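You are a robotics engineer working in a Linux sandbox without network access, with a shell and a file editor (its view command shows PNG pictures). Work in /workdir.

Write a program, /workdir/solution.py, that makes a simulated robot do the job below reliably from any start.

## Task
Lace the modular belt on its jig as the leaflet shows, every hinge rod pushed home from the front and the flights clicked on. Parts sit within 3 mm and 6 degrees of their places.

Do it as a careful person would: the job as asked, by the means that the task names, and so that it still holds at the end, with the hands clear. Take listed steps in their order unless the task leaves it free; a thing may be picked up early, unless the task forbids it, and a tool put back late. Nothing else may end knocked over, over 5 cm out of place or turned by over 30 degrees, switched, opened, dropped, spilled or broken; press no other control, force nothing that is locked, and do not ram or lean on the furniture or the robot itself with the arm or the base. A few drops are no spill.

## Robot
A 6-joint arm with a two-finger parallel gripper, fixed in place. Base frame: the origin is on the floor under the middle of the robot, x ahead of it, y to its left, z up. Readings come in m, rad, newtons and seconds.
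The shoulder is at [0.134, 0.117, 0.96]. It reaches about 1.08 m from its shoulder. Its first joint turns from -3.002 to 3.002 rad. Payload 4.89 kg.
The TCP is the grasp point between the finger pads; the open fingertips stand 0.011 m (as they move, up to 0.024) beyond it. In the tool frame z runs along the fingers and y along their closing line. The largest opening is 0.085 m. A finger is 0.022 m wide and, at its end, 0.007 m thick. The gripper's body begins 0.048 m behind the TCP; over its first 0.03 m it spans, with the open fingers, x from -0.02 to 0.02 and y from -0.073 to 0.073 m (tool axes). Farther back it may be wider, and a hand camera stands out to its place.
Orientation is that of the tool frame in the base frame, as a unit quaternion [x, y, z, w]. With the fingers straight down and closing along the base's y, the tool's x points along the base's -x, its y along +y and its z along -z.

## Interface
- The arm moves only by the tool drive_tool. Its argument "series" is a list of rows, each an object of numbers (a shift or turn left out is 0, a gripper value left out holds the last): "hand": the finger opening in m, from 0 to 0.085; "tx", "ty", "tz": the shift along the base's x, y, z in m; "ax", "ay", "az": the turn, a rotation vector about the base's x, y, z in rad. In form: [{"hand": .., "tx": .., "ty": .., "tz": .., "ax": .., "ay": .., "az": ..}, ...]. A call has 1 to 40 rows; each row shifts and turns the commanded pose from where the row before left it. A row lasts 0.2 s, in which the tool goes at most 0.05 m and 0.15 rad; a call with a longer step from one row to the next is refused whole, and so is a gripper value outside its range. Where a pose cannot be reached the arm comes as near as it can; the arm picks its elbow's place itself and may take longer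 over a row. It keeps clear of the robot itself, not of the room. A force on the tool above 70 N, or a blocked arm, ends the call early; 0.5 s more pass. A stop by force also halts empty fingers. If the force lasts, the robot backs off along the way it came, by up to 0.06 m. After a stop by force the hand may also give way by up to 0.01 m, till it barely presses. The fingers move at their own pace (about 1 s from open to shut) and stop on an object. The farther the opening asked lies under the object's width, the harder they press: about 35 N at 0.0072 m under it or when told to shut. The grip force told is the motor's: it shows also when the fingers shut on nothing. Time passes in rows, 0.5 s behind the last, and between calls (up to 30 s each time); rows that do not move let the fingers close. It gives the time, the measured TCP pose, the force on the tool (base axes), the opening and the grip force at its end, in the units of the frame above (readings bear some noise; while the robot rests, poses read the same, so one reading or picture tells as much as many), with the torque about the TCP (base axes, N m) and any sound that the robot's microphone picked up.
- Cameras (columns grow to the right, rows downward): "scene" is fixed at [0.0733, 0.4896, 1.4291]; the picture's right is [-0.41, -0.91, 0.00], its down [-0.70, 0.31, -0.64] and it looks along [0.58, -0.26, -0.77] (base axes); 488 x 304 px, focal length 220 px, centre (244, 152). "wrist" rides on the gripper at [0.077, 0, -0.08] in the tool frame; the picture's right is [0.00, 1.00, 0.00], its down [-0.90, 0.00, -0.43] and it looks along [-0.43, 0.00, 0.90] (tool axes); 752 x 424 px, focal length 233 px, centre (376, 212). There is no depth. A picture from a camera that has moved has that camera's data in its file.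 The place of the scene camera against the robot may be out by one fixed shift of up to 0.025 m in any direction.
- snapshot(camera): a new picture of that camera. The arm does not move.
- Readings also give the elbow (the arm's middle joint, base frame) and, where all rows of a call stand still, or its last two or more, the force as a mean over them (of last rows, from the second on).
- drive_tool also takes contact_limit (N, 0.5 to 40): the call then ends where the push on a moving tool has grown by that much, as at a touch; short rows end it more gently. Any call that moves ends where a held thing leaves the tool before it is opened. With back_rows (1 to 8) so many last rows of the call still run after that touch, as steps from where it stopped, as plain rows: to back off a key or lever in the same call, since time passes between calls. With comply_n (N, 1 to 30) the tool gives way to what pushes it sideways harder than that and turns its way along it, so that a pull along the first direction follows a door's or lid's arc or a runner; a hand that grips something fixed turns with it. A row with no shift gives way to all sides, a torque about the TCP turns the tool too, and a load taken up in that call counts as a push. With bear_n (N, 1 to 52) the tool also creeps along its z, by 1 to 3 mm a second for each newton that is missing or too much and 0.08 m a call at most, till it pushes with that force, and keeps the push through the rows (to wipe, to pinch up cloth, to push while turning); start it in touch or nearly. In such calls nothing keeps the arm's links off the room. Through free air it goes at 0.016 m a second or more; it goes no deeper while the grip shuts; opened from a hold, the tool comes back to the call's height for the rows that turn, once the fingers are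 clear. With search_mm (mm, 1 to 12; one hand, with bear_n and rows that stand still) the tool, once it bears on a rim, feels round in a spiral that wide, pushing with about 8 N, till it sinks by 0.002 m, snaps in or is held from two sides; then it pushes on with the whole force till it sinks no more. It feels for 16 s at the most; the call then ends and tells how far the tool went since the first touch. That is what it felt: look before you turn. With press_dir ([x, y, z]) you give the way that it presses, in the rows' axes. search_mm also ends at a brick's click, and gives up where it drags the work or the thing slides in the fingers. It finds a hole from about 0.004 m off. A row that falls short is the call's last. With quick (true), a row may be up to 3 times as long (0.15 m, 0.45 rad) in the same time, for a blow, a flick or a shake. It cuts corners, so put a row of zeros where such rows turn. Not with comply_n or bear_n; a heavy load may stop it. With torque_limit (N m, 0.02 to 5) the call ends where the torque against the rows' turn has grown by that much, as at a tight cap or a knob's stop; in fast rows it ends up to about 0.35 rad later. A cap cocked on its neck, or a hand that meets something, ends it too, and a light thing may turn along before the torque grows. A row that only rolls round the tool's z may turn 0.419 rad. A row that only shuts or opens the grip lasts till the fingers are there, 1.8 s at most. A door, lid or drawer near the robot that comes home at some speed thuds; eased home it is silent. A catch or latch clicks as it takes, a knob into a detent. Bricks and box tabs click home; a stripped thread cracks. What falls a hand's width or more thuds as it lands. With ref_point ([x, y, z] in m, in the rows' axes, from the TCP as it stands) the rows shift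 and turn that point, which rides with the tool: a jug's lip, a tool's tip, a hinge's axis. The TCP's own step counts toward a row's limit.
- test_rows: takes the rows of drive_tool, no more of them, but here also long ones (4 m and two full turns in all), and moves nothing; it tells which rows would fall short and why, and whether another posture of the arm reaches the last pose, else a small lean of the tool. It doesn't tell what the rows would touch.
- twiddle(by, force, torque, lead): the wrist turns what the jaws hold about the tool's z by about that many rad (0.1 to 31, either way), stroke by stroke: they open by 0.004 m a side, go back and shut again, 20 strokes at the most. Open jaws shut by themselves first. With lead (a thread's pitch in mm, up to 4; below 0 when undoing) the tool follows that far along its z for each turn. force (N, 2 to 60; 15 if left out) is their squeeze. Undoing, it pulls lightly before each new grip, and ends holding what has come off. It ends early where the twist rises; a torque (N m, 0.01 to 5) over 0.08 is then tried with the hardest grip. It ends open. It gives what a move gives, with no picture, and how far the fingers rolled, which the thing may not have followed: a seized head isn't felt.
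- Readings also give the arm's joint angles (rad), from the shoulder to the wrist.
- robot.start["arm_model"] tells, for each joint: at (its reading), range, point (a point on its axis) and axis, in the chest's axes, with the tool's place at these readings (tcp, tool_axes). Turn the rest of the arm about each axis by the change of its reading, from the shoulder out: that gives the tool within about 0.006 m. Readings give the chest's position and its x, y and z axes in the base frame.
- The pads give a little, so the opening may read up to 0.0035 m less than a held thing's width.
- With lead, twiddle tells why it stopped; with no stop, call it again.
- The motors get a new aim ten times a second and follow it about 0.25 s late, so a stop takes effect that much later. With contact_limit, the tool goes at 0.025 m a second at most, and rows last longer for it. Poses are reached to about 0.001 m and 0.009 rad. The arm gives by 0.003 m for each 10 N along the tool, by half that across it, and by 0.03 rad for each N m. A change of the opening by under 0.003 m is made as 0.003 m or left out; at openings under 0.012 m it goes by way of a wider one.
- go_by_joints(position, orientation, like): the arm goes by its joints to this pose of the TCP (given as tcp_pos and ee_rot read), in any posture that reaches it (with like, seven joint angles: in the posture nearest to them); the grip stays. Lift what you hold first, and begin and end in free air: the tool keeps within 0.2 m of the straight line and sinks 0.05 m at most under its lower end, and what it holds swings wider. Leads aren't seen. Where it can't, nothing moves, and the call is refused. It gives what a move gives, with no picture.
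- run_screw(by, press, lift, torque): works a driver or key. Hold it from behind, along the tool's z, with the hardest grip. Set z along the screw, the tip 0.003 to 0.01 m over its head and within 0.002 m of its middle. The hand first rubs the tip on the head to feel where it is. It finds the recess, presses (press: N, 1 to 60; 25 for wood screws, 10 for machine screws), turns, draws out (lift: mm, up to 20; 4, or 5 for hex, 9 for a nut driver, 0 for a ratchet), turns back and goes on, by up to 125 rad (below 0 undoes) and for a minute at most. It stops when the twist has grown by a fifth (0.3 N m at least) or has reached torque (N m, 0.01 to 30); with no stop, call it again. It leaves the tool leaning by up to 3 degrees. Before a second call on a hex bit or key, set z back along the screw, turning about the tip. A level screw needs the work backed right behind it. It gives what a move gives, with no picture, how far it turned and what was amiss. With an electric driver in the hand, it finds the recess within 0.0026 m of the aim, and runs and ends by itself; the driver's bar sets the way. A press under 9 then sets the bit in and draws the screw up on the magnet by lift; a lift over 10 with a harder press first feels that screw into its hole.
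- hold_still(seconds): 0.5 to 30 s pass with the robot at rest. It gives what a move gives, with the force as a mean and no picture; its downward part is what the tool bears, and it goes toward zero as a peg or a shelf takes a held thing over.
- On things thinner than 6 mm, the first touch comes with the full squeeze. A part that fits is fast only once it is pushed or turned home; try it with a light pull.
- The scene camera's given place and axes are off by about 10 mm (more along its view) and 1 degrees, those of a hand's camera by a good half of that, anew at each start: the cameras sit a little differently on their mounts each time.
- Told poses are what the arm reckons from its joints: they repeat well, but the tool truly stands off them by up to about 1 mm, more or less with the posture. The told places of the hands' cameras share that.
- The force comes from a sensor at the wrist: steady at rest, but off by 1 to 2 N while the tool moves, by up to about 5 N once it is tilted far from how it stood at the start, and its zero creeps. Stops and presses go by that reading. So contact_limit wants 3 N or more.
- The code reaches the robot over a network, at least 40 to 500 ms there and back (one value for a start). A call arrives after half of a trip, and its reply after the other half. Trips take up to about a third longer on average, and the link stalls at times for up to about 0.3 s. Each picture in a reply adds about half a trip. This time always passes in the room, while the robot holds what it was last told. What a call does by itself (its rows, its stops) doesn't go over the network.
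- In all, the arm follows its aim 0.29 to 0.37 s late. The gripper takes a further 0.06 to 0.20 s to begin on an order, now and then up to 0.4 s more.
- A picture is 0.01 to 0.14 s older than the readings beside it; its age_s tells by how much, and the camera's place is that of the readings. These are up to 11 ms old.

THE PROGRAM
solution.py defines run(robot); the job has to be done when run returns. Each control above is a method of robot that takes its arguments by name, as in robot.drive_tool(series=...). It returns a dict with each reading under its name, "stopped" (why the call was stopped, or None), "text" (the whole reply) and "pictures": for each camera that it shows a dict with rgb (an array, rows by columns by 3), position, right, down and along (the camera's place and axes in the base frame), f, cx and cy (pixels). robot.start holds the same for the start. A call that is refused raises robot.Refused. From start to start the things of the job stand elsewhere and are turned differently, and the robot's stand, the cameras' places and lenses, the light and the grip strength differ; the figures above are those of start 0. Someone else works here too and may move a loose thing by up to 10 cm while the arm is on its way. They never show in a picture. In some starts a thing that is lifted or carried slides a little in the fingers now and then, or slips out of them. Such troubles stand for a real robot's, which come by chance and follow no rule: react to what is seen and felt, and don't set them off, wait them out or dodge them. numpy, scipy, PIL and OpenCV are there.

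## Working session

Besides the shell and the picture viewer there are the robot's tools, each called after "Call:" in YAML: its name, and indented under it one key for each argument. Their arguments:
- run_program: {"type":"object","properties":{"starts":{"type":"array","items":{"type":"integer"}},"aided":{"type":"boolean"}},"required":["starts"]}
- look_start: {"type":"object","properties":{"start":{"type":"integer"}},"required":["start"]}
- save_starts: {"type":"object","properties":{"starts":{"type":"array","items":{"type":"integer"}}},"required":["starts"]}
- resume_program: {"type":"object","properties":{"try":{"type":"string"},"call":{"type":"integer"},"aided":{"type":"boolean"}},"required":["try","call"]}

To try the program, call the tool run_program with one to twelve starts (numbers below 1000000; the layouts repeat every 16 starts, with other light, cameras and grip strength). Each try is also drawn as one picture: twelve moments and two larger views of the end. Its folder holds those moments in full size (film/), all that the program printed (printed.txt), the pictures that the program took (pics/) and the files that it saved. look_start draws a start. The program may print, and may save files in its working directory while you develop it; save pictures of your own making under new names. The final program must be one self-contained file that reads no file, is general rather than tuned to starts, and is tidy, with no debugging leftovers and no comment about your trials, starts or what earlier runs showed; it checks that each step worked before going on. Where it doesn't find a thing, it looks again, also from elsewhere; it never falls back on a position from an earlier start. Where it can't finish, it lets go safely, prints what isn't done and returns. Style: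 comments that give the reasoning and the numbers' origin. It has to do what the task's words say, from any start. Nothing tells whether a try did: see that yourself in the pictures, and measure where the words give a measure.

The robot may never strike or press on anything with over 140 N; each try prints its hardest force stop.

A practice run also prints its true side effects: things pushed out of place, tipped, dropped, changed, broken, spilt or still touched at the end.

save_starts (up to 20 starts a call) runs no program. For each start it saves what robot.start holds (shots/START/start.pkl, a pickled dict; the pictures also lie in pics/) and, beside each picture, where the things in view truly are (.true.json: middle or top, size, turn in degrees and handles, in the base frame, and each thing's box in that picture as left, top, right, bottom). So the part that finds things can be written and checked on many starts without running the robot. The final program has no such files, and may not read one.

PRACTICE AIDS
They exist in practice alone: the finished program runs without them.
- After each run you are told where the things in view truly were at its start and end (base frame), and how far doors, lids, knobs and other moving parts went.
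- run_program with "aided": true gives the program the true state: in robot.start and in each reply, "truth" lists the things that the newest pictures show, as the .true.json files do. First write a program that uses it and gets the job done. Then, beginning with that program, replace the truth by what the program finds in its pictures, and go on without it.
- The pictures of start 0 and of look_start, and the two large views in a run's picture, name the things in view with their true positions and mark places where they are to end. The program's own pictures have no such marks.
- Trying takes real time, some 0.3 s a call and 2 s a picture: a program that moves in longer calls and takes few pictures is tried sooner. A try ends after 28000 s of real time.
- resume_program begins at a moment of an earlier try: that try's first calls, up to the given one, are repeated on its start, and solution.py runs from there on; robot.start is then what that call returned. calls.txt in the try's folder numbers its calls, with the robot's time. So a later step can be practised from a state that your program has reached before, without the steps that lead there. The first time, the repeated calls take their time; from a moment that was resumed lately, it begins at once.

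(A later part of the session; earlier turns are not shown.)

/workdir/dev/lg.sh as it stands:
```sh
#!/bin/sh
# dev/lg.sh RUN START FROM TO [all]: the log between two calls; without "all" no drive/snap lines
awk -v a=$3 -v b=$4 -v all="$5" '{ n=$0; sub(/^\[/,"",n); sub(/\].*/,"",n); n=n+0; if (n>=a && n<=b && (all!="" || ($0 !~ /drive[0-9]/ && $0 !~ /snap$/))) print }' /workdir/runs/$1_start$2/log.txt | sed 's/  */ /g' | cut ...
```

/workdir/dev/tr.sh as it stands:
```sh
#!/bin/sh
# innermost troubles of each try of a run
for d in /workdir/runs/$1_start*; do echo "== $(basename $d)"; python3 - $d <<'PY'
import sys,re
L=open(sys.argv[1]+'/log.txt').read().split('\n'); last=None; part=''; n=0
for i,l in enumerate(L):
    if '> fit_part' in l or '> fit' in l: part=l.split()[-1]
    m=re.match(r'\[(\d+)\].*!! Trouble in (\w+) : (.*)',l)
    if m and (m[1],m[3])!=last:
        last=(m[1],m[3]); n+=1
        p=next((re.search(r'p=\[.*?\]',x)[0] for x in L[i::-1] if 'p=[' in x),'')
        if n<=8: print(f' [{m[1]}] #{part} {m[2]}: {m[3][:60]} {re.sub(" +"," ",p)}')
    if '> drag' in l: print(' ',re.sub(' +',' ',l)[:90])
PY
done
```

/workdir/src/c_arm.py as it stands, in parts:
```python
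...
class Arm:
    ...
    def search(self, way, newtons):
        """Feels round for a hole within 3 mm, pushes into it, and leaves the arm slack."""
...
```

Call:
run_program:
  starts: [112,113,114,115,116,117,118,119,120,121,122,123]

```text
start 112: the program ran to its end; ended at 685 s after 332 calls; force stops 0; side effects: none; picture: runs/028_start112/film.png
truly, at the start (base frame, m): plain belt module middle [0.371, 0.47, 0.747], turned 27.0 degrees; studded belt module middle [0.486, 0.637, 0.75], turned -89.0 degrees; plain belt module middle [0.339, 0.652, 0.747], turned -61.0 degrees; studded belt module middle [0.263, 0.589, 0.75], turned -43.0 degrees; plain belt module middle [0.425, 0.845, 0.747], turned -68.0 degrees; studded belt module middle [0.415, 0.377, 0.75], turned -97.0 degrees; plain belt module middle [0.604, 0.446, 0.747], turned 97.0 degrees; hinge rod middle [0.571, 0.229, 0.759], turned -56.0 degrees; hinge rod middle [0.59, 0.2, 0.759], turned -56.0 degrees; hinge rod middle [0.609, 0.172, 0.759], turned -56.0 degrees; hinge rod middle [0.628, 0.144, 0.759], turned -56.0 degrees; hinge rod middle [0.647, 0.116, 0.759], turned -56.0 degrees; hinge rod middle [0.666, 0.088, 0.759], turned -56.0 degrees; belt flight middle [0.715, 0.428, 0.747], turned -152.0 degrees; belt flight middle [0.754, 0.282, 0.758], turned -70.0 degrees; belt flight middle [0.784, 0.144, 0.758], turned -61.0 degrees
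truly, at the end (base frame, m): plain belt module middle [0.424, 0.523, 0.771], turned -44.0 degrees; studded belt module middle [0.509, 0.438, 0.774], turned -44.0 degrees; plain belt module middle [0.481, 0.467, 0.771], turned -45.0 degrees; studded belt module middle [0.566, 0.382, 0.774], turned -44.0 degrees; plain belt module middle [0.594, 0.354, 0.771], turned -45.0 degrees; studded belt module middle [0.453, 0.495, 0.774], turned -45.0 degrees; plain belt module middle [0.537, 0.41, 0.771], turned -44.0 degrees; hinge rod middle [0.433, 0.504, 0.77], turned -43.0 degrees; hinge rod middle [0.462, 0.476, 0.77], turned -44.0 degrees; hinge rod middle [0.49, 0.448, 0.77], turned -44.0 degrees; hinge rod middle [0.519, 0.419, 0.77], turned -43.0 degrees; hinge rod middle [0.547, 0.391, 0.77], turned -43.0 degrees; hinge rod middle [0.575, 0.364, 0.77], turned -45.0 degrees; belt flight middle [0.566, 0.382, 0.797], turned -45.0 degrees; belt flight middle [0.453, 0.495, 0.797], turned -45.0 degrees; belt flight middle [0.509, 0.438, 0.797], turned -45.0 degrees
cpu 29 pics 73 belt 16

start 113: the program ran to its end; ended at 728 s after 330 calls; force stops 0; side effects: none; picture: runs/028_start113/film.png
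truly, at the start (base frame, m): plain belt module middle [0.168, 0.578, 0.747], turned 52.0 degrees; studded belt module middle [0.021, 0.718, 0.75], turned 150.0 degrees; plain belt module middle [0.31, 0.429, 0.747], turned 119.0 degrees; studded belt module middle [0.263, 0.737, 0.75], turned -145.0 degrees; plain belt module middle [0.367, 0.623, 0.747], turned 17.0 degrees; studded belt module middle [0.471, 0.538, 0.75], turned 53.0 degrees; plain belt module middle [0.307, 0.882, 0.747], turned 147.0 degrees; hinge rod middle [0.386, 0.32, 0.759], turned -25.0 degrees; hinge rod middle [0.417, 0.306, 0.759], turned -25.0 degrees; hinge rod middle [0.447, 0.291, 0.759], turned -25.0 degrees; hinge rod middle [0.478, 0.276, 0.759], turned -25.0 degrees; hinge rod middle [0.509, 0.262, 0.759], turned -25.0 degrees; hinge rod middle [0.54, 0.247, 0.759], turned -25.0 degrees; belt flight middle [0.546, 0.398, 0.758], turned -43.0 degrees; belt flight middle [0.638, 0.39, 0.758], turned -60.0 degrees; belt flight middle [0.649, 0.307, 0.758], turned -40.0 degrees
truly, at the end (base frame, m): plain belt module middle [0.396, 0.481, 0.771], turned -44.0 degrees; studded belt module middle [0.425, 0.453, 0.774], turned -45.0 degrees; plain belt module middle [0.339, 0.537, 0.771], turned -44.0 degrees; studded belt module middle [0.368, 0.509, 0.774], turned -45.0 degrees; plain belt module middle [0.283, 0.594, 0.771], turned -44.0 degrees; studded belt module middle [0.312, 0.566, 0.774], turned -45.0 degrees; plain belt module middle [0.453, 0.425, 0.771], turned -45.0 degrees; hinge rod middle [0.293, 0.575, 0.77], turned -44.0 degrees; hinge rod middle [0.321, 0.547, 0.77], turned -44.0 degrees; hinge rod middle [0.349, 0.518, 0.77], turned -44.0 degrees;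 hinge rod middle [0.378, 0.49, 0.77], turned -44.0 degrees; hinge rod middle [0.406, 0.462, 0.77], turned -44.0 degrees; hinge rod middle [0.434, 0.434, 0.77], turned -45.0 degrees; belt flight middle [0.312, 0.566, 0.797], turned 136.0 degrees; belt flight middle [0.368, 0.509, 0.797], turned 135.0 degrees; belt flight middle [0.425, 0.453, 0.797], turned -45.0 degrees
cpu 26 pics 83 belt 16

start 114: the program ran to its end; ended at 817 s after 386 calls; force stops 0; side effects: none; picture: runs/028_start114/film.png
truly, at the start (base frame, m): plain belt module middle [0.29, 0.85, 0.747], turned 114.0 degrees; studded belt module middle [0.395, 0.532, 0.75], turned -151.0 degrees; plain belt module middle [0.311, 0.596, 0.747], turned -86.0 degrees; studded belt module middle [0.513, 0.697, 0.75], turned 179.0 degrees; plain belt module middle [0.527, 0.912, 0.747], turned -4.0 degrees; studded belt module middle [0.628, 0.617, 0.75], turned 114.0 degrees; plain belt module middle [0.344, 0.97, 0.747], turned -87.0 degrees; hinge rod middle [0.63, 0.406, 0.759], turned -71.0 degrees; hinge rod middle [0.641, 0.374, 0.759], turned -71.0 degrees; hinge rod middle [0.652, 0.342, 0.759], turned -71.0 degrees; hinge rod middle [0.663, 0.31, 0.759], turned -71.0 degrees; hinge rod middle [0.674, 0.278, 0.759], turned -71.0 degrees; hinge rod middle [0.685, 0.246, 0.759], turned -71.0 degrees; belt flight middle [0.781, 0.549, 0.758], turned -15.0 degrees; belt flight middle [0.698, 0.516, 0.758], turned -57.0 degrees; belt flight middle [0.815, 0.47, 0.758], turned -67.0 degrees
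truly, at the end (base frame, m): plain belt module middle [0.481, 0.608, 0.771], turned -45.0 degrees; studded belt module middle [0.509, 0.58, 0.774], turned -45.0 degrees; plain belt module middle [0.424, 0.665, 0.771], turned -44.0 degrees; studded belt module middle [0.453, 0.637, 0.774], turned -44.0 degrees; plain belt module middle [0.594, 0.495, 0.771], turned -45.0 degrees; studded belt module middle [0.566, 0.523, 0.774], turned -43.0 degrees; plain belt module middle [0.537, 0.552, 0.771], turned -45.0 degrees; hinge rod middle [0.434, 0.646, 0.77], turned -43.0 degrees; hinge rod middle [0.462, 0.618, 0.77], turned -44.0 degrees; hinge rod middle [0.49, 0.59, 0.77], turned -45.0 degrees; hinge rod middle [0.519, 0.561, 0.77], turned -44.0 degrees; hinge rod middle [0.546, 0.532, 0.77], turned -45.0 degrees; hinge rod middle [0.575, 0.505, 0.77], turned -44.0 degrees; belt flight middle [0.509, 0.58, 0.797], turned -46.0 degrees; belt flight middle [0.453, 0.637, 0.797], turned 135.0 degrees; belt flight middle [0.566, 0.523, 0.797], turned 136.0 degrees
cpu 32 pics 103 belt 16

start 115: the program ran to its end; ended at 886 s after 360 calls; force stops 0; side effects: none; picture: runs/028_start115/film.png
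truly, at the start (base frame, m): plain belt module middle [0.118, 0.527, 0.747], turned 37.0 degrees; studded belt module middle [0.266, 0.836, 0.75], turned 112.0 degrees; plain belt module middle [0.055, 0.707, 0.747], turned -54.0 degrees; studded belt module middle [0.121, 0.821, 0.75], turned 152.0 degrees; plain belt module middle [0.404, 0.585, 0.747], turned 173.0 degrees; studded belt module middle [0.205, 0.556, 0.75], turned -33.0 degrees; plain belt module middle [0.163, 0.672, 0.747], turned -178.0 degrees; hinge rod middle [0.53, 0.308, 0.759], turned -40.0 degrees; hinge rod middle [0.556, 0.286, 0.759], turned -40.0 degrees; hinge rod middle [0.582, 0.264, 0.759], turned -40.0 degrees; hinge rod middle [0.608, 0.242, 0.759], turned -40.0 degrees; hinge rod middle [0.634, 0.22, 0.759], turned -40.0 degrees; hinge rod middle [0.66, 0.198, 0.759], turned -40.0 degrees; belt flight middle [0.537, 0.42, 0.751], turned 58.0 degrees; belt flight middle [0.635, 0.349, 0.758], turned -54.0 degrees; belt flight middle [0.68, 0.295, 0.758], turned -46.0 degrees
truly, at the end (base frame, m): plain belt module middle [0.34, 0.538, 0.771], turned -43.0 degrees; studded belt module middle [0.368, 0.509, 0.774], turned -46.0 degrees; plain belt module middle [0.453, 0.424, 0.771], turned -45.0 degrees; studded belt module middle [0.424, 0.453, 0.774], turned -45.0 degrees; plain belt module middle [0.283, 0.594, 0.771], turned -44.0 degrees; studded belt module middle [0.311, 0.566, 0.774], turned -45.0 degrees; plain belt module middle [0.396, 0.481, 0.771], turned -46.0 degrees; hinge rod middle [0.293, 0.575, 0.77], turned -44.0 degrees; hinge rod middle [0.321, 0.547, 0.77], turned -44.0 degrees; hinge rod middle [0.35, 0.519, 0.77], turned -44.0 degrees; hinge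 rod middle [0.377, 0.49, 0.77], turned -46.0 degrees; hinge rod middle [0.406, 0.462, 0.77], turned -45.0 degrees; hinge rod middle [0.433, 0.434, 0.77], turned -46.0 degrees; belt flight middle [0.424, 0.453, 0.797], turned -45.0 degrees; belt flight middle [0.311, 0.566, 0.797], turned 134.0 degrees; belt flight middle [0.368, 0.509, 0.797], turned 134.0 degrees
cpu 35 pics 82 belt 16

start 116: the program ran to its end; ended at 735 s after 347 calls; force stops 0; side effects: none; picture: runs/028_start116/film.png
truly, at the start (base frame, m): plain belt module middle [0.425, 0.628, 0.747], turned 70.0 degrees; studded belt module middle [0.237, 0.526, 0.75], turned 165.0 degrees; plain belt module middle [0.309, 0.649, 0.747], turned -76.0 degrees; studded belt module middle [0.297, 0.459, 0.75], turned -35.0 degrees; plain belt module middle [0.63, 0.512, 0.747], turned 145.0 degrees; studded belt module middle [0.134, 0.759, 0.75], turned 25.0 degrees; plain belt module middle [0.517, 0.82, 0.747], turned -42.0 degrees; hinge rod middle [0.558, 0.222, 0.759], turned -56.0 degrees; hinge rod middle [0.577, 0.194, 0.759], turned -56.0 degrees; hinge rod middle [0.596, 0.166, 0.759], turned -56.0 degrees; hinge rod middle [0.615, 0.138, 0.759], turned -56.0 degrees; hinge rod middle [0.634, 0.11, 0.759], turned -56.0 degrees; hinge rod middle [0.653, 0.081, 0.759], turned -56.0 degrees; belt flight middle [0.682, 0.332, 0.758], turned -81.0 degrees; belt flight middle [0.752, 0.396, 0.758], turned -43.0 degrees; belt flight middle [0.864, 0.267, 0.758], turned -17.0 degrees
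truly, at the end (base frame, m): plain belt module middle [0.389, 0.488, 0.771], turned -44.0 degrees; studded belt module middle [0.474, 0.403, 0.774], turned -45.0 degrees; plain belt module middle [0.502, 0.375, 0.771], turned -44.0 degrees; studded belt module middle [0.417, 0.459, 0.774], turned -44.0 degrees; plain belt module middle [0.446, 0.431, 0.771], turned -44.0 degrees; studded belt module middle [0.53, 0.346, 0.774], turned -45.0 degrees; plain belt module middle [0.559, 0.318, 0.771], turned -45.0 degrees; hinge rod middle [0.398, 0.469, 0.77], turned -43.0 degrees; hinge rod middle [0.427, 0.44, 0.77], turned -44.0 degrees; hinge rod middle [0.455, 0.412, 0.77], turned -44.0 degrees; hinge rod middle [0.484, 0.384, 0.77], turned -44.0 degrees; hinge rod middle [0.512, 0.356, 0.77], turned -43.0 degrees; hinge rod middle [0.54, 0.327, 0.77], turned -44.0 degrees; belt flight middle [0.417, 0.459, 0.797], turned 135.0 degrees; belt flight middle [0.474, 0.403, 0.797], turned -45.0 degrees; belt flight middle [0.53, 0.346, 0.797], turned -45.0 degrees
cpu 32 pics 89 belt 16

start 117: the program ran to its end; ended at 689 s after 303 calls; force stops 0; side effects: none; picture: runs/028_start117/film.png
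truly, at the start (base frame, m): plain belt module middle [0.432, 0.711, 0.747], turned 44.0 degrees; studded belt module middle [0.264, 0.701, 0.75], turned -4.0 degrees; plain belt module middle [0.56, 0.658, 0.747], turned -19.0 degrees; studded belt module middle [0.449, 0.423, 0.75], turned 162.0 degrees; plain belt module middle [0.367, 0.486, 0.747], turned 42.0 degrees; studded belt module middle [0.193, 0.821, 0.75], turned 85.0 degrees; plain belt module middle [0.389, 0.84, 0.747], turned -80.0 degrees; hinge rod middle [0.705, 0.308, 0.759], turned -80.0 degrees; hinge rod middle [0.711, 0.274, 0.759], turned -80.0 degrees; hinge rod middle [0.717, 0.241, 0.759], turned -80.0 degrees; hinge rod middle [0.723, 0.207, 0.759], turned -80.0 degrees; hinge rod middle [0.729, 0.174, 0.759], turned -80.0 degrees; hinge rod middle [0.735, 0.141, 0.759], turned -80.0 degrees; belt flight middle [0.706, 0.51, 0.758], turned -20.0 degrees; belt flight middle [0.78, 0.454, 0.758], turned -23.0 degrees; belt flight middle [0.88, 0.41, 0.758], turned -13.0 degrees
truly, at the end (base frame, m): plain belt module middle [0.424, 0.594, 0.771], turned -44.0 degrees; studded belt module middle [0.509, 0.509, 0.774], turned -45.0 degrees; plain belt module middle [0.537, 0.481, 0.771], turned -45.0 degrees; studded belt module middle [0.453, 0.566, 0.774], turned -45.0 degrees; plain belt module middle [0.481, 0.537, 0.771], turned -44.0 degrees; studded belt module middle [0.566, 0.452, 0.774], turned -45.0 degrees; plain belt module middle [0.594, 0.424, 0.771], turned -46.0 degrees; hinge rod middle [0.434, 0.575, 0.77], turned -44.0 degrees; hinge rod middle [0.462, 0.546, 0.77], turned -45.0 degrees; hinge rod middle [0.49, 0.518, 0.77], turned -43.0 degrees; hinge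 rod middle [0.519, 0.49, 0.77], turned -46.0 degrees; hinge rod middle [0.547, 0.462, 0.77], turned -44.0 degrees; hinge rod middle [0.576, 0.433, 0.77], turned -44.0 degrees; belt flight middle [0.453, 0.566, 0.797], turned -45.0 degrees; belt flight middle [0.509, 0.509, 0.797], turned -46.0 degrees; belt flight middle [0.566, 0.452, 0.797], turned -45.0 degrees
cpu 15 pics 72 belt 16

start 118: the program ran to its end; ended at 861 s after 391 calls; force stops 0; side effects: none; picture: runs/028_start118/film.png
truly, at the start (base frame, m): plain belt module middle [0.274, 0.873, 0.747], turned 146.0 degrees; studded belt module middle [0.343, 0.445, 0.75], turned 178.0 degrees; plain belt module middle [0.093, 0.864, 0.747], turned -172.0 degrees; studded belt module middle [0.236, 0.538, 0.75], turned -142.0 degrees; plain belt module middle [0.501, 0.647, 0.747], turned 69.0 degrees; studded belt module middle [0.169, 0.582, 0.75], turned 136.0 degrees; plain belt module middle [0.269, 0.72, 0.747], turned 77.0 degrees; hinge rod middle [0.627, 0.31, 0.759], turned -80.0 degrees; hinge rod middle [0.633, 0.277, 0.759], turned -80.0 degrees; hinge rod middle [0.639, 0.244, 0.759], turned -80.0 degrees; hinge rod middle [0.645, 0.21, 0.759], turned -80.0 degrees; hinge rod middle [0.651, 0.177, 0.759], turned -80.0 degrees; hinge rod middle [0.657, 0.143, 0.759], turned -80.0 degrees; belt flight middle [0.699, 0.495, 0.747], turned 21.0 degrees; belt flight middle [0.761, 0.407, 0.758], turned -37.0 degrees; belt flight middle [0.804, 0.354, 0.758], turned -46.0 degrees
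truly, at the end (base frame, m): plain belt module middle [0.467, 0.481, 0.771], turned -44.0 degrees; studded belt module middle [0.382, 0.566, 0.774], turned -45.0 degrees; plain belt module middle [0.524, 0.424, 0.771], turned -46.0 degrees; studded belt module middle [0.439, 0.509, 0.774], turned -45.0 degrees; plain belt module middle [0.41, 0.537, 0.771], turned -44.0 degrees; studded belt module middle [0.495, 0.453, 0.774], turned -44.0 degrees; plain belt module middle [0.353, 0.594, 0.771], turned -45.0 degrees; hinge rod middle [0.392, 0.546, 0.77], turned -44.0 degrees; hinge rod middle [0.42, 0.518, 0.77], turned -44.0 degrees; hinge rod middle [0.448, 0.49, 0.77], turned -44.0 degrees; hinge rod middle [0.476, 0.461, 0.77], turned -44.0 degrees; hinge rod middle [0.505, 0.434, 0.77], turned -45.0 degrees; hinge rod middle [0.363, 0.575, 0.77], turned -44.0 degrees; belt flight middle [0.495, 0.453, 0.797], turned -45.0 degrees; belt flight middle [0.382, 0.566, 0.797], turned 135.0 degrees; belt flight middle [0.439, 0.509, 0.797], turned -45.0 degrees
cpu 44 pics 101 belt 16

start 119: the program ran to its end; ended at 888 s after 370 calls; force stops 0; side effects: none; picture: runs/028_start119/film.png
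truly, at the start (base frame, m): plain belt module middle [0.436, 0.52, 0.747], turned 81.0 degrees; studded belt module middle [0.241, 0.888, 0.75], turned -99.0 degrees; studded belt module middle [0.275, 0.736, 0.75], turned 59.0 degrees; plain belt module middle [0.466, 0.744, 0.747], turned -124.0 degrees; studded belt module middle [0.398, 0.845, 0.75], turned 119.0 degrees; plain belt module middle [0.147, 0.741, 0.747], turned -110.0 degrees; hinge rod middle [0.524, 0.377, 0.759], turned -54.0 degrees; hinge rod middle [0.544, 0.349, 0.759], turned -54.0 degrees; hinge rod middle [0.564, 0.322, 0.759], turned -54.0 degrees; hinge rod middle [0.584, 0.294, 0.759], turned -54.0 degrees; hinge rod middle [0.604, 0.267, 0.759], turned -54.0 degrees; hinge rod middle [0.624, 0.239, 0.759], turned -54.0 degrees; belt flight middle [0.642, 0.538, 0.751], turned 45.0 degrees; belt flight middle [0.691, 0.372, 0.758], turned -35.0 degrees; belt flight middle [0.781, 0.482, 0.758], turned -19.0 degrees; rod rest middle [0.579, 0.311, 0.75], turned -54.0 degrees
truly, at the end (base frame, m): plain belt module middle [0.445, 0.644, 0.771], turned -44.0 degrees; studded belt module middle [0.53, 0.559, 0.774], turned -45.0 degrees; plain belt module middle [0.559, 0.53, 0.771], turned -45.0 degrees; studded belt module middle [0.418, 0.672, 0.774], turned -45.0 degrees; plain belt module middle [0.389, 0.7, 0.771], turned -44.0 degrees; studded belt module middle [0.474, 0.615, 0.774], turned -45.0 degrees; plain belt module middle [0.502, 0.587, 0.771], turned -45.0 degrees; hinge rod middle [0.399, 0.681, 0.77], turned -43.0 degrees; hinge rod middle [0.427, 0.653, 0.77], turned -44.0 degrees; hinge rod middle [0.455, 0.624, 0.77], turned -43.0 degrees; hinge rod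 middle [0.484, 0.596, 0.77], turned -44.0 degrees; hinge rod middle [0.512, 0.568, 0.77], turned -45.0 degrees; hinge rod middle [0.54, 0.54, 0.77], turned -45.0 degrees; belt flight middle [0.53, 0.559, 0.797], turned -45.0 degrees; belt flight middle [0.418, 0.672, 0.797], turned 135.0 degrees; belt flight middle [0.474, 0.615, 0.797], turned 135.0 degrees
cpu 33 pics 88 belt 16

start 120: the program ran to its end; ended at 724 s after 350 calls; force stops 0; side effects: none; picture: runs/028_start120/film.png
truly, at the start (base frame, m): plain belt module middle [0.523, 0.671, 0.747], turned 168.0 degrees; studded belt module middle [0.428, 0.944, 0.75], turned -23.0 degrees; plain belt module middle [0.277, 0.612, 0.747], turned 50.0 degrees; studded belt module middle [0.166, 0.748, 0.75], turned -35.0 degrees; plain belt module middle [0.406, 0.451, 0.747], turned -47.0 degrees; studded belt module middle [0.339, 0.548, 0.75], turned 37.0 degrees; plain belt module middle [0.342, 0.898, 0.747], turned -126.0 degrees; hinge rod middle [0.524, 0.368, 0.759], turned -43.0 degrees; hinge rod middle [0.548, 0.345, 0.759], turned -43.0 degrees; hinge rod middle [0.573, 0.322, 0.759], turned -43.0 degrees; hinge rod middle [0.598, 0.298, 0.759], turned -43.0 degrees; hinge rod middle [0.622, 0.275, 0.759], turned -43.0 degrees; belt flight middle [0.571, 0.435, 0.758], turned -20.0 degrees; belt flight middle [0.656, 0.392, 0.758], turned -52.0 degrees; belt flight middle [0.802, 0.466, 0.758], turned -61.0 degrees
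truly, at the end (base frame, m): plain belt module middle [0.41, 0.608, 0.771], turned -45.0 degrees; studded belt module middle [0.495, 0.524, 0.774], turned -45.0 degrees; plain belt module middle [0.353, 0.665, 0.771], turned -44.0 degrees; studded belt module middle [0.439, 0.58, 0.774], turned -45.0 degrees; plain belt module middle [0.467, 0.552, 0.771], turned -44.0 degrees; studded belt module middle [0.382, 0.637, 0.774], turned -43.0 degrees; plain belt module middle [0.524, 0.495, 0.771], turned -45.0 degrees; hinge rod middle [0.363, 0.645, 0.77], turned -42.0 degrees; hinge rod middle [0.392, 0.618, 0.77], turned -43.0 degrees; hinge rod middle [0.42, 0.59, 0.77], turned -45.0 degrees; hinge rod middle [0.448, 0.561, 0.77], turned -44.0 degrees; hinge rod middle [0.476, 0.533, 0.77], turned -43.0 degrees; hinge rod middle [0.504, 0.505, 0.77], turned -46.0 degrees; belt flight middle [0.382, 0.637, 0.797], turned 136.0 degrees; belt flight middle [0.439, 0.58, 0.797], turned 135.0 degrees; belt flight middle [0.495, 0.524, 0.797], turned -45.0 degrees
cpu 18 pics 77 belt 16

start 121: the program ran to its end; ended at 700 s after 338 calls; force stops 0; side effects: none; picture: runs/028_start121/film.png
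truly, at the start (base frame, m): plain belt module middle [0.258, 0.726, 0.747], turned -48.0 degrees; studded belt module middle [0.135, 0.52, 0.75], turned -88.0 degrees; plain belt module middle [-0.042, 0.869, 0.747], turned 66.0 degrees; studded belt module middle [0.024, 0.714, 0.75], turned 136.0 degrees; plain belt module middle [0.447, 0.498, 0.747], turned -17.0 degrees; studded belt module middle [0.327, 0.58, 0.75], turned 136.0 degrees; plain belt module middle [-0.002, 0.601, 0.747], turned -45.0 degrees; hinge rod middle [0.447, 0.352, 0.759], turned -64.0 degrees; hinge rod middle [0.461, 0.321, 0.759], turned -64.0 degrees; hinge rod middle [0.476, 0.291, 0.759], turned -64.0 degrees; hinge rod middle [0.491, 0.26, 0.759], turned -64.0 degrees; hinge rod middle [0.506, 0.23, 0.759], turned -64.0 degrees; hinge rod middle [0.521, 0.199, 0.759], turned -64.0 degrees; belt flight middle [0.484, 0.43, 0.758], turned -25.0 degrees; belt flight middle [0.604, 0.425, 0.747], turned 102.0 degrees; belt flight middle [0.593, 0.322, 0.758], turned -44.0 degrees
truly, at the end (base frame, m): plain belt module middle [0.212, 0.594, 0.771], turned -44.0 degrees; studded belt module middle [0.297, 0.509, 0.774], turned -44.0 degrees; plain belt module middle [0.382, 0.424, 0.771], turned -45.0 degrees; studded belt module middle [0.354, 0.453, 0.774], turned -44.0 degrees; plain belt module middle [0.269, 0.538, 0.771], turned -45.0 degrees; studded belt module middle [0.24, 0.566, 0.774], turned -43.0 degrees; plain belt module middle [0.325, 0.481, 0.771], turned -46.0 degrees; hinge rod middle [0.221, 0.575, 0.77], turned -44.0 degrees; hinge rod middle [0.251, 0.547, 0.77], turned -43.0 degrees; hinge rod middle [0.278, 0.518, 0.77], turned -46.0 degrees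; hinge rod middle [0.307, 0.491, 0.77], turned -45.0 degrees; hinge rod middle [0.335, 0.462, 0.77], turned -45.0 degrees; hinge rod middle [0.364, 0.434, 0.77], turned -44.0 degrees; belt flight middle [0.24, 0.566, 0.797], turned 137.0 degrees; belt flight middle [0.354, 0.453, 0.797], turned 135.0 degrees; belt flight middle [0.297, 0.509, 0.797], turned 137.0 degrees
cpu 24 pics 71 belt 16

start 122: the program ran to its end; ended at 678 s after 338 calls; force stops 0; side effects: none; picture: runs/028_start122/film.png
truly, at the start (base frame, m): plain belt module middle [0.208, 0.604, 0.747], turned -161.0 degrees; studded belt module middle [0.339, 0.907, 0.75], turned 100.0 degrees; plain belt module middle [0.473, 0.442, 0.747], turned -110.0 degrees; studded belt module middle [0.135, 0.709, 0.75], turned 160.0 degrees; plain belt module middle [0.535, 0.656, 0.747], turned -23.0 degrees; studded belt module middle [0.383, 0.763, 0.75], turned -131.0 degrees; plain belt module middle [0.101, 0.919, 0.747], turned -34.0 degrees; hinge rod middle [0.597, 0.366, 0.759], turned -25.0 degrees; hinge rod middle [0.628, 0.352, 0.759], turned -25.0 degrees; hinge rod middle [0.658, 0.337, 0.759], turned -25.0 degrees; hinge rod middle [0.689, 0.323, 0.759], turned -25.0 degrees; hinge rod middle [0.72, 0.308, 0.759], turned -25.0 degrees; hinge rod middle [0.751, 0.294, 0.759], turned -25.0 degrees; belt flight middle [0.663, 0.527, 0.758], turned -65.0 degrees; belt flight middle [0.591, 0.537, 0.758], turned -54.0 degrees; belt flight middle [0.82, 0.483, 0.758], turned -69.0 degrees
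truly, at the end (base frame, m): plain belt module middle [0.354, 0.665, 0.771], turned -44.0 degrees; studded belt module middle [0.495, 0.524, 0.774], turned -45.0 degrees; plain belt module middle [0.467, 0.552, 0.771], turned -44.0 degrees; studded belt module middle [0.439, 0.58, 0.774], turned -44.0 degrees; plain belt module middle [0.41, 0.608, 0.771], turned -44.0 degrees; studded belt module middle [0.382, 0.637, 0.774], turned -45.0 degrees; plain belt module middle [0.524, 0.495, 0.771], turned -45.0 degrees; hinge rod middle [0.363, 0.647, 0.77], turned -44.0 degrees; hinge rod middle [0.391, 0.618, 0.77], turned -45.0 degrees; hinge rod middle [0.42, 0.589, 0.77], turned -44.0 degrees; hinge rod middle [0.449, 0.561, 0.77], turned -43.0 degrees; hinge rod middle [0.476, 0.533, 0.77], turned -44.0 degrees; hinge rod middle [0.504, 0.504, 0.77], turned -45.0 degrees; belt flight middle [0.439, 0.58, 0.797], turned -45.0 degrees; belt flight middle [0.382, 0.637, 0.797], turned -45.0 degrees; belt flight middle [0.495, 0.524, 0.797], turned 135.0 degrees
cpu 20 pics 75 belt 16

start 123: the program ran to its end; ended at 618 s after 291 calls; force stops 0; side effects: none; picture: runs/028_start123/film.png
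truly, at the start (base frame, m): plain belt module middle [0.46, 0.61, 0.747], turned -83.0 degrees; studded belt module middle [0.279, 0.574, 0.75], turned -167.0 degrees; plain belt module middle [0.34, 0.473, 0.747], turned 137.0 degrees; studded belt module middle [0.442, 0.76, 0.75], turned -11.0 degrees; plain belt module middle [0.563, 0.558, 0.747], turned -108.0 degrees; studded belt module middle [0.308, 0.692, 0.75], turned -39.0 degrees; plain belt module middle [0.156, 0.649, 0.747], turned -148.0 degrees; hinge rod middle [0.621, 0.339, 0.759], turned -55.0 degrees; hinge rod middle [0.641, 0.311, 0.759], turned -55.0 degrees; hinge rod middle [0.661, 0.283, 0.759], turned -55.0 degrees; hinge rod middle [0.68, 0.255, 0.759], turned -55.0 degrees; hinge rod middle [0.7, 0.228, 0.759], turned -55.0 degrees; hinge rod middle [0.72, 0.2, 0.759], turned -55.0 degrees; belt flight middle [0.645, 0.502, 0.758], turned -22.0 degrees; belt flight middle [0.779, 0.382, 0.758], turned -81.0 degrees; belt flight middle [0.804, 0.31, 0.758], turned -74.0 degrees
truly, at the end (base frame, m): plain belt module middle [0.389, 0.559, 0.771], turned -45.0 degrees; studded belt module middle [0.417, 0.53, 0.774], turned -44.0 degrees; plain belt module middle [0.445, 0.502, 0.771], turned -44.0 degrees; studded belt module middle [0.531, 0.417, 0.774], turned -45.0 degrees; plain belt module middle [0.502, 0.446, 0.771], turned -45.0 degrees; studded belt module middle [0.473, 0.474, 0.774], turned -45.0 degrees; plain belt module middle [0.559, 0.389, 0.771], turned -45.0 degrees; hinge rod middle [0.398, 0.54, 0.77], turned -44.0 degrees; hinge rod middle [0.427, 0.512, 0.77], turned -45.0 degrees; hinge rod middle [0.54, 0.398, 0.77], turned -46.0 degrees; hinge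 rod middle [0.455, 0.483, 0.77], turned -44.0 degrees; hinge rod middle [0.483, 0.455, 0.77], turned -45.0 degrees; hinge rod middle [0.511, 0.426, 0.77], turned -45.0 degrees; belt flight middle [0.417, 0.53, 0.797], turned -45.0 degrees; belt flight middle [0.473, 0.474, 0.797], turned 135.0 degrees; belt flight middle [0.531, 0.417, 0.797], turned -45.0 degrees
cpu 17 pics 71 belt 16
```

```bash
cd /workdir; dev/tr.sh 028; grep -l BUG runs/028_start*/log.txt; grep -h "press_home" runs/028_start*/log.txt | sed 's/  */ /g'; python3 - <<'E'
import glob,re
import numpy as np
for d in sorted(glob.glob('/workdir/runs/028_start*')):
    L=open(d+'/log.txt').read().split('\n'); big=[]; ctx=''
    for l in L:
        if '> ' in l and 'drive' not in l: ctx=l.split('>')[1].split()[0]
        m=re.search(r'F=\[(.*?)\]',l)
        if m:
            F=np.array(m[1].split(),float)
            if np.linalg.norm(F)>7 and "limit': 35" not in l and ctx not in('click_flight','push_rod','press_home'): big.append((l[1:l.index(']')],ctx,round(float(np.linalg.norm(F)))))
    print(d[-3:],big)
E
```

```text
== 028_start112
== 028_start113
 [67] #2 pick: a part slipped out of the fingers p=[ 16.4 -98.6 41.6]
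== 028_start114
 [66] #1 inspect: a studded module is no longer where it was p=[-81.1 85.5 41.3]
  [191] > drag plain module q=0.91 at [-222.2 247.3 -17. ] yaw -4.0 tilt 0
  [201] > drag plain module q=0.94 at [-194.2 163.7 -17.6] yaw -3.6 tilt 1
== 028_start115
== 028_start116
 [35] #0 inspect: a plain module is no longer where it was p=[-192.9 125.3 39.4]
 [149] #6 pick: there is no room to take a plain module p=[-263.9 322.4 42.5]
== 028_start117
== 028_start118
 [66] #0 lay_module: a module does not go down over its tooth p=[-120. 0.4 54.4]
== 028_start119
 [262] #13 inspect: a flight is no longer where it was p=[326.1 -20. 42.9]
  [308] > drag flight q=0.83 at [174.9 65. -14.3] yaw -71.8 tilt 90
 [318] #15 inspect: a flight is no longer where it was p=[263.2 61.6 49. ]
== 028_start120
  [119] > drag studded module q=0.82 at [-264.8 250.9 -14.8] yaw -22.7 tilt 0
  [140] > drag studded module q=0.86 at [-245.1 204.8 -14.7] yaw -22.9 tilt 0
== 028_start121
== 028_start122
== 028_start123
[264] > press_home 10 1.7138910741094568
[351] > press_home 9 1.7545535364366953
[341] > press_home 8 1.5200476388129935
[321] > press_home 8 1.5972125906565555
[329] > press_home 10 1.5992541041681954
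112 []
113 []
114 [('197', 'inspect', 8), ('207', 'inspect', 8)]
115 []
116 []
117 []
118 []
119 [('314', 'inspect', 8)]
120 [('125', 'inspect', 8), ('146', 'inspect', 7)]
121 []
122 []
123 []
```

```bash
cd /workdir; dev/lg.sh 028 118 52 72 all | cut -c1-230; dev/lg.sh 028 116 149 185 | grep -v "rod q\|flight q" | cut -c1-150
```

```text
[52] snap
[52] plain module q=0.95 at [-269. 29. -17.2] yaw 76.7 tilt 0
[52] plain module q=0.91 at [-52.7 141.4 -17.2] yaw 69.4 tilt 0
[52] plain module q=0.91 at [-494.9 6.1 -17.2] yaw -172.2 tilt 1
[52] plain module q=0.90 at [-373.5 141.4 -17.2] yaw -214.3 tilt 0
[52] studded module q=0.95 at [-242.5 -139.5 -14.2] yaw -224.6 tilt 0
[52] studded module q=0.95 at [-163.3 -123. -14.4] yaw -142.6 tilt 0
[52] studded module q=0.95 at [ -21.8 -112.3 -14.2] yaw -182.1 tilt 0
[52] rod q=0.91 at [301.7 -26.8 -5.4] yaw -80.1 tilt 0
[52] rod q=0.90 at [329.4 -46.1 -5.4] yaw -79.8 tilt 0
[52] rod q=0.88 at [385.4 -84.9 -5.4] yaw -80.0 tilt 0
[52] rod q=0.88 at [274. -7.3 -5.4] yaw -80.0 tilt 0
[52] rod q=0.87 at [357.4 -65.1 -5.3] yaw -79.9 tilt 0
[52] flight q=0.92 at [194.4 174.8 -16.7] yaw 21.2 tilt 104
[52] flight q=0.91 at [367.4 149.5 -5.3] yaw -225.8 tilt 0
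[52] flight q=0.91 at [300. 156.6 -5.5] yaw -217.7 tilt 0
[52] > clear_jig
[52] > check_belt
[52] > fit_part 0
[52] > pick plain module q=0.95 at [-269. 29. -17.2] yaw 76.7 tilt 0
[53] drive14 t=110.3 p=[-269.2 28.9 40.6] F=[ 0.4 -0.1 0.9] w=85.3/0.0 
[54] drive3 t=112.0 p=[-269.2 28.9 40.6] F=[ 0.4 -0.1 0.9] w=72.5/0.0 
[54] > inspect plain module q=0.95 at [-269. 29. -17.2] yaw 76.7 tilt 0
[55] snap
[55] plain module q=0.93 at [-269. 28.6 -16.6] yaw 76.2 tilt 1 
[56] drive11 {'contact_limit': 5} t=115.0 p=[-269.1 28.9 -1.6] F=[ 0.4 -0.1 0.3] w=72.5/0.1 
[57] drive3 t=116.7 p=[-269.1 28.9 -1.7] F=[0.4 0. 0.5] w=56.1/20.2 
[58] drive5 t=118.4 p=[-268.2 28.6 41. ] F=[ 0.3 -0.4 -0.4] w=56.1/20.1 
[58] > lay_module 0
[59] drive21 t=123.3 p=[-120.2 1.2 53.6] F=[ 0.1 -0.4 -0.1] w=56.1/19.9 
[60] snap
[60] held: steady 254/0.83 [ 0.2 -0.19 0.38 0.01 -0.02 -0.01] slid 266/0.86 [ 0.19 -0.17 0.28 -0.21 -0.74 0.03] 
[61] drive3 t=124.9 p=[-119.9 -0.5 39.3] F=[0.4 0.1 0.1] w=56.1/19.6 
[62] drive3 t=126.1 p=[-119.9 -0.5 39.4] F=[ 0.6 -0.1 0.2] w=56.1/19.6 
[63] drive3 t=127.4 p=[-118.9 0.6 39.2] F=[-0. 0. 0.1] w=56.1/20.5 
[64] drive21 {'contact_limit': 6} t=129.5 p=[-119.1 0.7 36.6] F=[0.9 0.1 0.9] w=56.1/20.3 stopped in row 8 
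[65] drive2 {'bear_n': 10, 'search_mm': 3, 'press_dir': [-0.0, -0.0, -1.0]} t=133.7 p=[-116.6 -1.3 29.3] F=[-0.1 0.4 1.1] w=56.1/20.1 the tool went since the first touch: [0.0002, -0.003, -0.0069] | stopped in row 2: it 
[66] drive4 t=135.1 p=[-120. 0.4 54.4] F=[ 0.3 0.1 -0.4] w=56.1/20.0 
[66] !! Trouble in lay_module : a module does not go down over its tooth
[66] !! Trouble in fit_part : a module does not go down over its tooth
[66] PRINT Looking again: a module does not go down over its tooth.
[66] > free_hand
[67] drive4 t=136.6 p=[-120.1 0.2 74.2] F=[ 0. -0.1 -0.3] w=56.1/20.0 
[67] > put_down
[68] drive9 t=139.1 p=[-239.8 59.9 44.3] F=[ 0.3 -0.1 0.2] w=56.1/20.1 
[69] drive24 {'contact_limit': 4} t=144.7 p=[-239.9 60.4 -1.2] F=[ 0.4 -0.1 1. ] w=56.1/20.2 stopped in row 24 
[69] > let_go 0.0681
[70] drive3 t=146.2 p=[-239.9 60.4 -1.2] F=[ 0.3 -0.1 0.8] w=68.9/0.0 
[71] drive5 t=147.9 p=[-239.6 60.3 41.7] F=[ 0.4 -0.4 0.3] w=68.9/0.1 
[72] drive3 t=149.5 p=[-239.6 60.3 41.7] F=[ 0.5 -0.4 0.3] w=85.3/0.1 
[72] > restock
[72] > locate_leaflet
[149] plain module q=0.89 at [-263.6 326.2 -18.6] yaw -41.4 tilt 0 
[149] !! Trouble in pick : there is no room to take a plain module
[149] !! Trouble in fit_part : there is no room to take a plain module
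[149] PRINT Looking again: there is no room to take a plain module.
[149] > free_hand
[151] > restock
[151] > study plain module [-263.6 326.2 -18.6]
[158] studied: 0.84 plain module q=1.00 at [-263.7 325.8 -17.9] yaw -41.5 tilt 1 
[158] > locate_leaflet
[158] leaflet [ 91.4 261.7 -24. ] -49.71537963419039
[158] > take_stock
[164] plain module q=1.00 at [-263.7 325.8 -17.9] yaw -41.5 tilt 1
[164] > clear_jig
[164] > check_belt
[168] > fit_part 6
[168] > pick plain module q=1.00 at [-263.7 325.8 -17.9] yaw -41.5 tilt 1
[173] > put_down
[175] > let_go 0.0661
[177] > pick plain module q=1.00 at [-280. 220. -17.] yaw -44.9 tilt 0
[179] > inspect plain module q=1.00 at [-280. 220. -17.] yaw -44.9 tilt 0
[180] plain module q=0.89 at [-279.2 219.6 -16.9] yaw -44.7 tilt 1 
[184] > lay_module 6
```

```bash
cd /workdir; grep -H "search_mm" runs/02[1468]_*/log.txt runs/01[789]_*/log.txt runs/020_*/log.txt 2>/dev/null | sed 's/  */ /g; s/{.*}//' | cut -c6-200; echo; grep -c "> lay_module" runs/02[468]_*/log.txt | awk -F: '{s+=$2} END {print s}'; grep -h "limit': 35" runs/028_*/log.txt | wc -l; for d in runs/028_*; do awk '/> click_flight/{c=1;n=0} c&&/limit.: 35/{n++} /> let_go/{if(c&&n>1)print FILENAME, n; c=0}' $d/log.txt; done
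```

```text
021_start32/log.txt:[43] drive2  t=85.5 p=[-119.9 -0. 22.2] F=[-0.1 0.5 1.3] w=56.1/34.0 the tool went since the first touch: [0.0003, 0.0004, -0.014] | stopped in row 2: it sank and bears again,
021_start32/log.txt:[60] drive2  t=119.5 p=[-79. -0.3 22.9] F=[-0.1 0.7 0.7] w=56.1/33.8 the tool went since the first touch: [0.0002, -0.0014, -0.0138] | stopped in row 2: it sank and bears agai
021_start32/log.txt:[100] drive2  t=214.8 p=[-37.8 -0.1 22.3] F=[0.4 0.6 2.1] w=56.1/35.2 the tool went since the first touch: [-0.0004, -0.001, -0.0137] | stopped in row 2: it sank and bears aga
021_start33/log.txt:[216] drive2  t=465.8 p=[ 0.1 -0. 22.4] F=[-0.4 0.6 0.6] w=56.2/31.3 the tool went since the first touch: [-0.0009, -0.001, -0.0139] | stopped in row 2: it sank and bears agai
021_start34/log.txt:[160] drive2  t=342.7 p=[80.6 -0.2 22.8] F=[-1.5 0.2 1.4] w=55.9/18.4 the tool went since the first touch: [0.0002, -0.0014, 0.0] | stopped in row 2: it sank and bears again, 
021_start47/log.txt:[299] drive2  t=780.4 p=[80. -0.8 22.5] F=[-0.4 1.4 1.5] w=55.9/18.6 the tool went since the first touch: [-0.0001, -0.0013, -0.0144] | stopped in row 2: it sank and bears aga
021_start47/log.txt:[318] drive2  t=818.8 p=[121.6 -0.9 22.2] F=[0.4 1.8 1. ] w=55.9/18.4 the tool went since the first touch: [-0.0004, -0.0014, -0.0139] | stopped in row 2: it sank and bears ag
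024_start102/log.txt:[106] drive2  t=219.8 p=[41.2 -0.9 23.1] F=[-0.1 0.7 0.7] w=55.9/33.8 the tool went since the first touch: [-0.0005, -0.0014, -0.014] | stopped in row 2: it sank and bears ag
024_start102/log.txt:[124] drive2  t=260.6 p=[80.6 0. 22. ] F=[ 0.5 -0.5 0.5] w=55.9/33.1 the tool went since the first touch: [0.0, -0.0006, -0.0139] | stopped in row 2: it sank and bears again,
024_start96/log.txt:[102] drive2  t=215.2 p=[38.5 -0.9 29.6] F=[-1.1 2.1 0.1] w=56.0/31.6 the tool went since the first touch: [-0.0006, -0.001, 0.0] | stopped in row 2: it sank and bears again, 
024_start97/log.txt:[68] drive2  t=178.9 p=[-120.2 0.8 21.7] F=[-1.1 0.6 1.6] w=55.9/24.1 the tool went since the first touch: [0.0004, 0.0004, -0.0142] | stopped in row 2: it sank and bears agai
024_start97/log.txt:[162] drive2  t=411.3 p=[39.6 -0. 22.2] F=[-1.3 0.3 1.7] w=55.9/23.7 the tool went since the first touch: [-0.0008, -0.0008, -0.0144] | stopped in row 2: it sank and bears aga
026_start104/log.txt:[45] drive2  t=97.2 p=[-121.6 0.5 22.8] F=[0.4 0.2 0.7] w=55.9/29.5 the tool went since the first touch: [-0.0001, 0.0007, -0.0145] | stopped in row 2: it sank and bears agai
026_start105/log.txt:[45] drive2  t=91.2 p=[-119.6 -0.2 23.7] F=[0.2 0.8 1.1] w=56.2/20.4 the tool went since the first touch: [-0.0008, -0.0014, -0.0139] | stopped in row 2: it sank and bears ag
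026_start106/log.txt:[207] drive2  t=538.4 p=[121.5 -0.7 22.4] F=[ 0.2 -0.5 1. ] w=56.0/22.3 the tool went since the first touch: [-0.0007, -0.0016, -0.0138] | stopped in row 2: it sank and bears
026_start108/log.txt:[174] drive2  t=441.9 p=[121.6 -0.9 22.6] F=[-1. -1. 1.1] w=56.1/25.1 the tool went since the first touch: [-0.0005, -0.0007, -0.0139] | stopped in row 2: it sank and bears a
026_start109/log.txt:[177] drive2  t=450.1 p=[119.3 1.3 28.3] F=[ 8.4 -9.5 7.7] w=55.9/32.6 the tool went since the first touch: [0.0002, 0.0016, -0.0006] 
026_start111/log.txt:[102] drive2  t=225.3 p=[38.8 0.2 22.7] F=[-0.9 -0.3 2.5] w=55.9/39.8 the tool went since the first touch: [-0.0001, 0.0008, -0.0141] | stopped in row 2: it sank and bears ag
028_start112/log.txt:[121] drive2  t=235.5 p=[80.4 0.3 22.5] F=[0.4 1.4 1.2] w=56.0/24.0 the tool went since the first touch: [0.0001, 0.0, -0.0136] | stopped in row 2: it sank and bears again, o
028_start115/log.txt:[79] drive2  t=181.5 p=[-79.8 -0.5 28.6] F=[0.9 0.4 0.8] w=55.9/19.0 the tool went since the first touch: [0.0003, 0.0009, -0.0136] | stopped in row 2: it sank and bears agai
028_start115/log.txt:[127] drive2  t=295.6 p=[38.8 -0.8 22.4] F=[ 0.1 -0.1 1.2] w=55.9/15.5 the tool went since the first touch: [-0.0008, -0.0008, -0.0137] | stopped in row 2: it sank and bears 
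028_start118/log.txt:[65] drive2  t=133.7 p=[-116.6 -1.3 29.3] F=[-0.1 0.4 1.1] w=56.1/20.1 the tool went since the first touch: [0.0002, -0.003, -0.0069] | stopped in row 2: it sank and bears ag
028_start122/log.txt:[63] drive2  t=125.4 p=[-118.4 -0.3 22.6] F=[-0.1 0. 1.1] w=55.9/21.7 the tool went since the first touch: [0.0005, -0.0008, -0.0138] | stopped in row 2: it sank and bears ag
028_start122/log.txt:[77] drive2  t=152.2 p=[-79.2 -0.2 22.5] F=[-0.6 -0.1 0.4] w=55.9/20.1 the tool went since the first touch: [0.0001, -0.0012, -0.0138] | stopped in row 2: it sank and bears a
028_start122/log.txt:[109] drive2  t=217.0 p=[ 0.2 -0.4 23.9] F=[-0.6 0.1 0.6] w=55.9/20.4 the tool went since the first touch: [-0.0005, -0.001, -0.0139] | stopped in row 2: it sank and bears ag
017_start7/log.txt:[165] drive2  t=415.1 p=[38.9 0.7 28.5] F=[-0. -0.7 0.2] w=56.0/26.3 the tool went since the first touch: [-0.0003, 0.0012, 0.0001] | stopped in row 2: it sank and bears again,
017_start7/log.txt:[201] drive2  t=491.5 p=[44.3 -1.5 29.7] F=[-0.6 0.8 -0.1] w=56.0/26.3 the tool went since the first touch: [0.0019, -0.0044, 0.0002] | stopped in row 2: it sank and bears agai
017_start7/log.txt:[239] drive2  t=567.1 p=[42. -1.5 29. ] F=[-0.1 -0.5 1. ] w=56.0/26.8 the tool went since the first touch: [-0.0001, -0.0026, -0.0069] | stopped in row 2: it sank and bears aga
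017_start7/log.txt:[277] drive2  t=643.3 p=[40.6 -1.3 28.8] F=[-0.1 -0.5 1.3] w=56.0/26.3 the tool went since the first touch: [-0.0011, -0.0017, -0.0069] | stopped in row 2: it sank and bears ag
017_start7/log.txt:[313] drive2  t=719.6 p=[44.6 -1.5 29. ] F=[-0.6 0.9 -0.4] w=56.0/26.9 the tool went since the first touch: [0.002, -0.0042, 0.0002] | stopped in row 2: it sank and bears again
017_start8/log.txt:[73] drive2  t=141.8 p=[-39.7 0. 22.9] F=[ 0.3 -0.4 1.6] w=55.9/24.4 the tool went since the first touch: [0.0, 0.0004, -0.0136] | stopped in row 2: it sank and bears again, or
017_start8/log.txt:[89] drive2  t=173.0 p=[ 0.6 0.1 22.4] F=[0.1 0.1 1.2] w=55.9/25.5 the tool went since the first touch: [-0.0001, -0.0015, -0.0138] | stopped in row 2: it sank and bears again,
017_start9/log.txt:[47] drive2  t=109.1 p=[-119.9 -0.1 23.3] F=[0.3 0.7 1.5] w=56.1/43.0 the tool went since the first touch: [0.0003, 0.0, -0.0136] | stopped in row 2: it sank and bears again, o
017_start9/log.txt:[158] drive2  t=419.7 p=[ 0.4 -0.5 22. ] F=[-0.2 0.4 0.5] w=56.1/42.6 the tool went since the first touch: [-0.0008, -0.0012, -0.0141] | stopped in row 2: it sank and bears aga
017_start9/log.txt:[175] drive2  t=462.2 p=[40.5 -0.7 22.2] F=[0.4 1. 0.7] w=56.1/42.8 the tool went since the first touch: [-0.001, -0.0012, -0.0132] | stopped in row 2: it sank and bears again,
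018_start10/log.txt:[57] drive2  t=129.4 p=[-119.1 0.4 22.8] F=[-0.4 0.4 0.6] w=56.2/20.5 the tool went since the first touch: [0.0002, -0.0015, -0.0138] | stopped in row 2: it sank and bears aga
018_start9/log.txt:[91] drive2  t=219.8 p=[ 0.2 -0.6 22.8] F=[7. 1. 9.1] w=56.1/35.3 the tool went since the first touch: [-0.0008, 0.0005, 0.0] 
020_start4/log.txt:[75] drive2  t=890.9 p=[-39.5 -0.2 22.2] F=[-0.3 0.8 -0. ] w=56.0/31.5 the tool went since the first touch: [-0.0009, -0.0004, -0.0137] | stopped in row 2: it sank and bears ag

199
115
runs/028_start119/log.txt 2
runs/028_start121/log.txt 2
```

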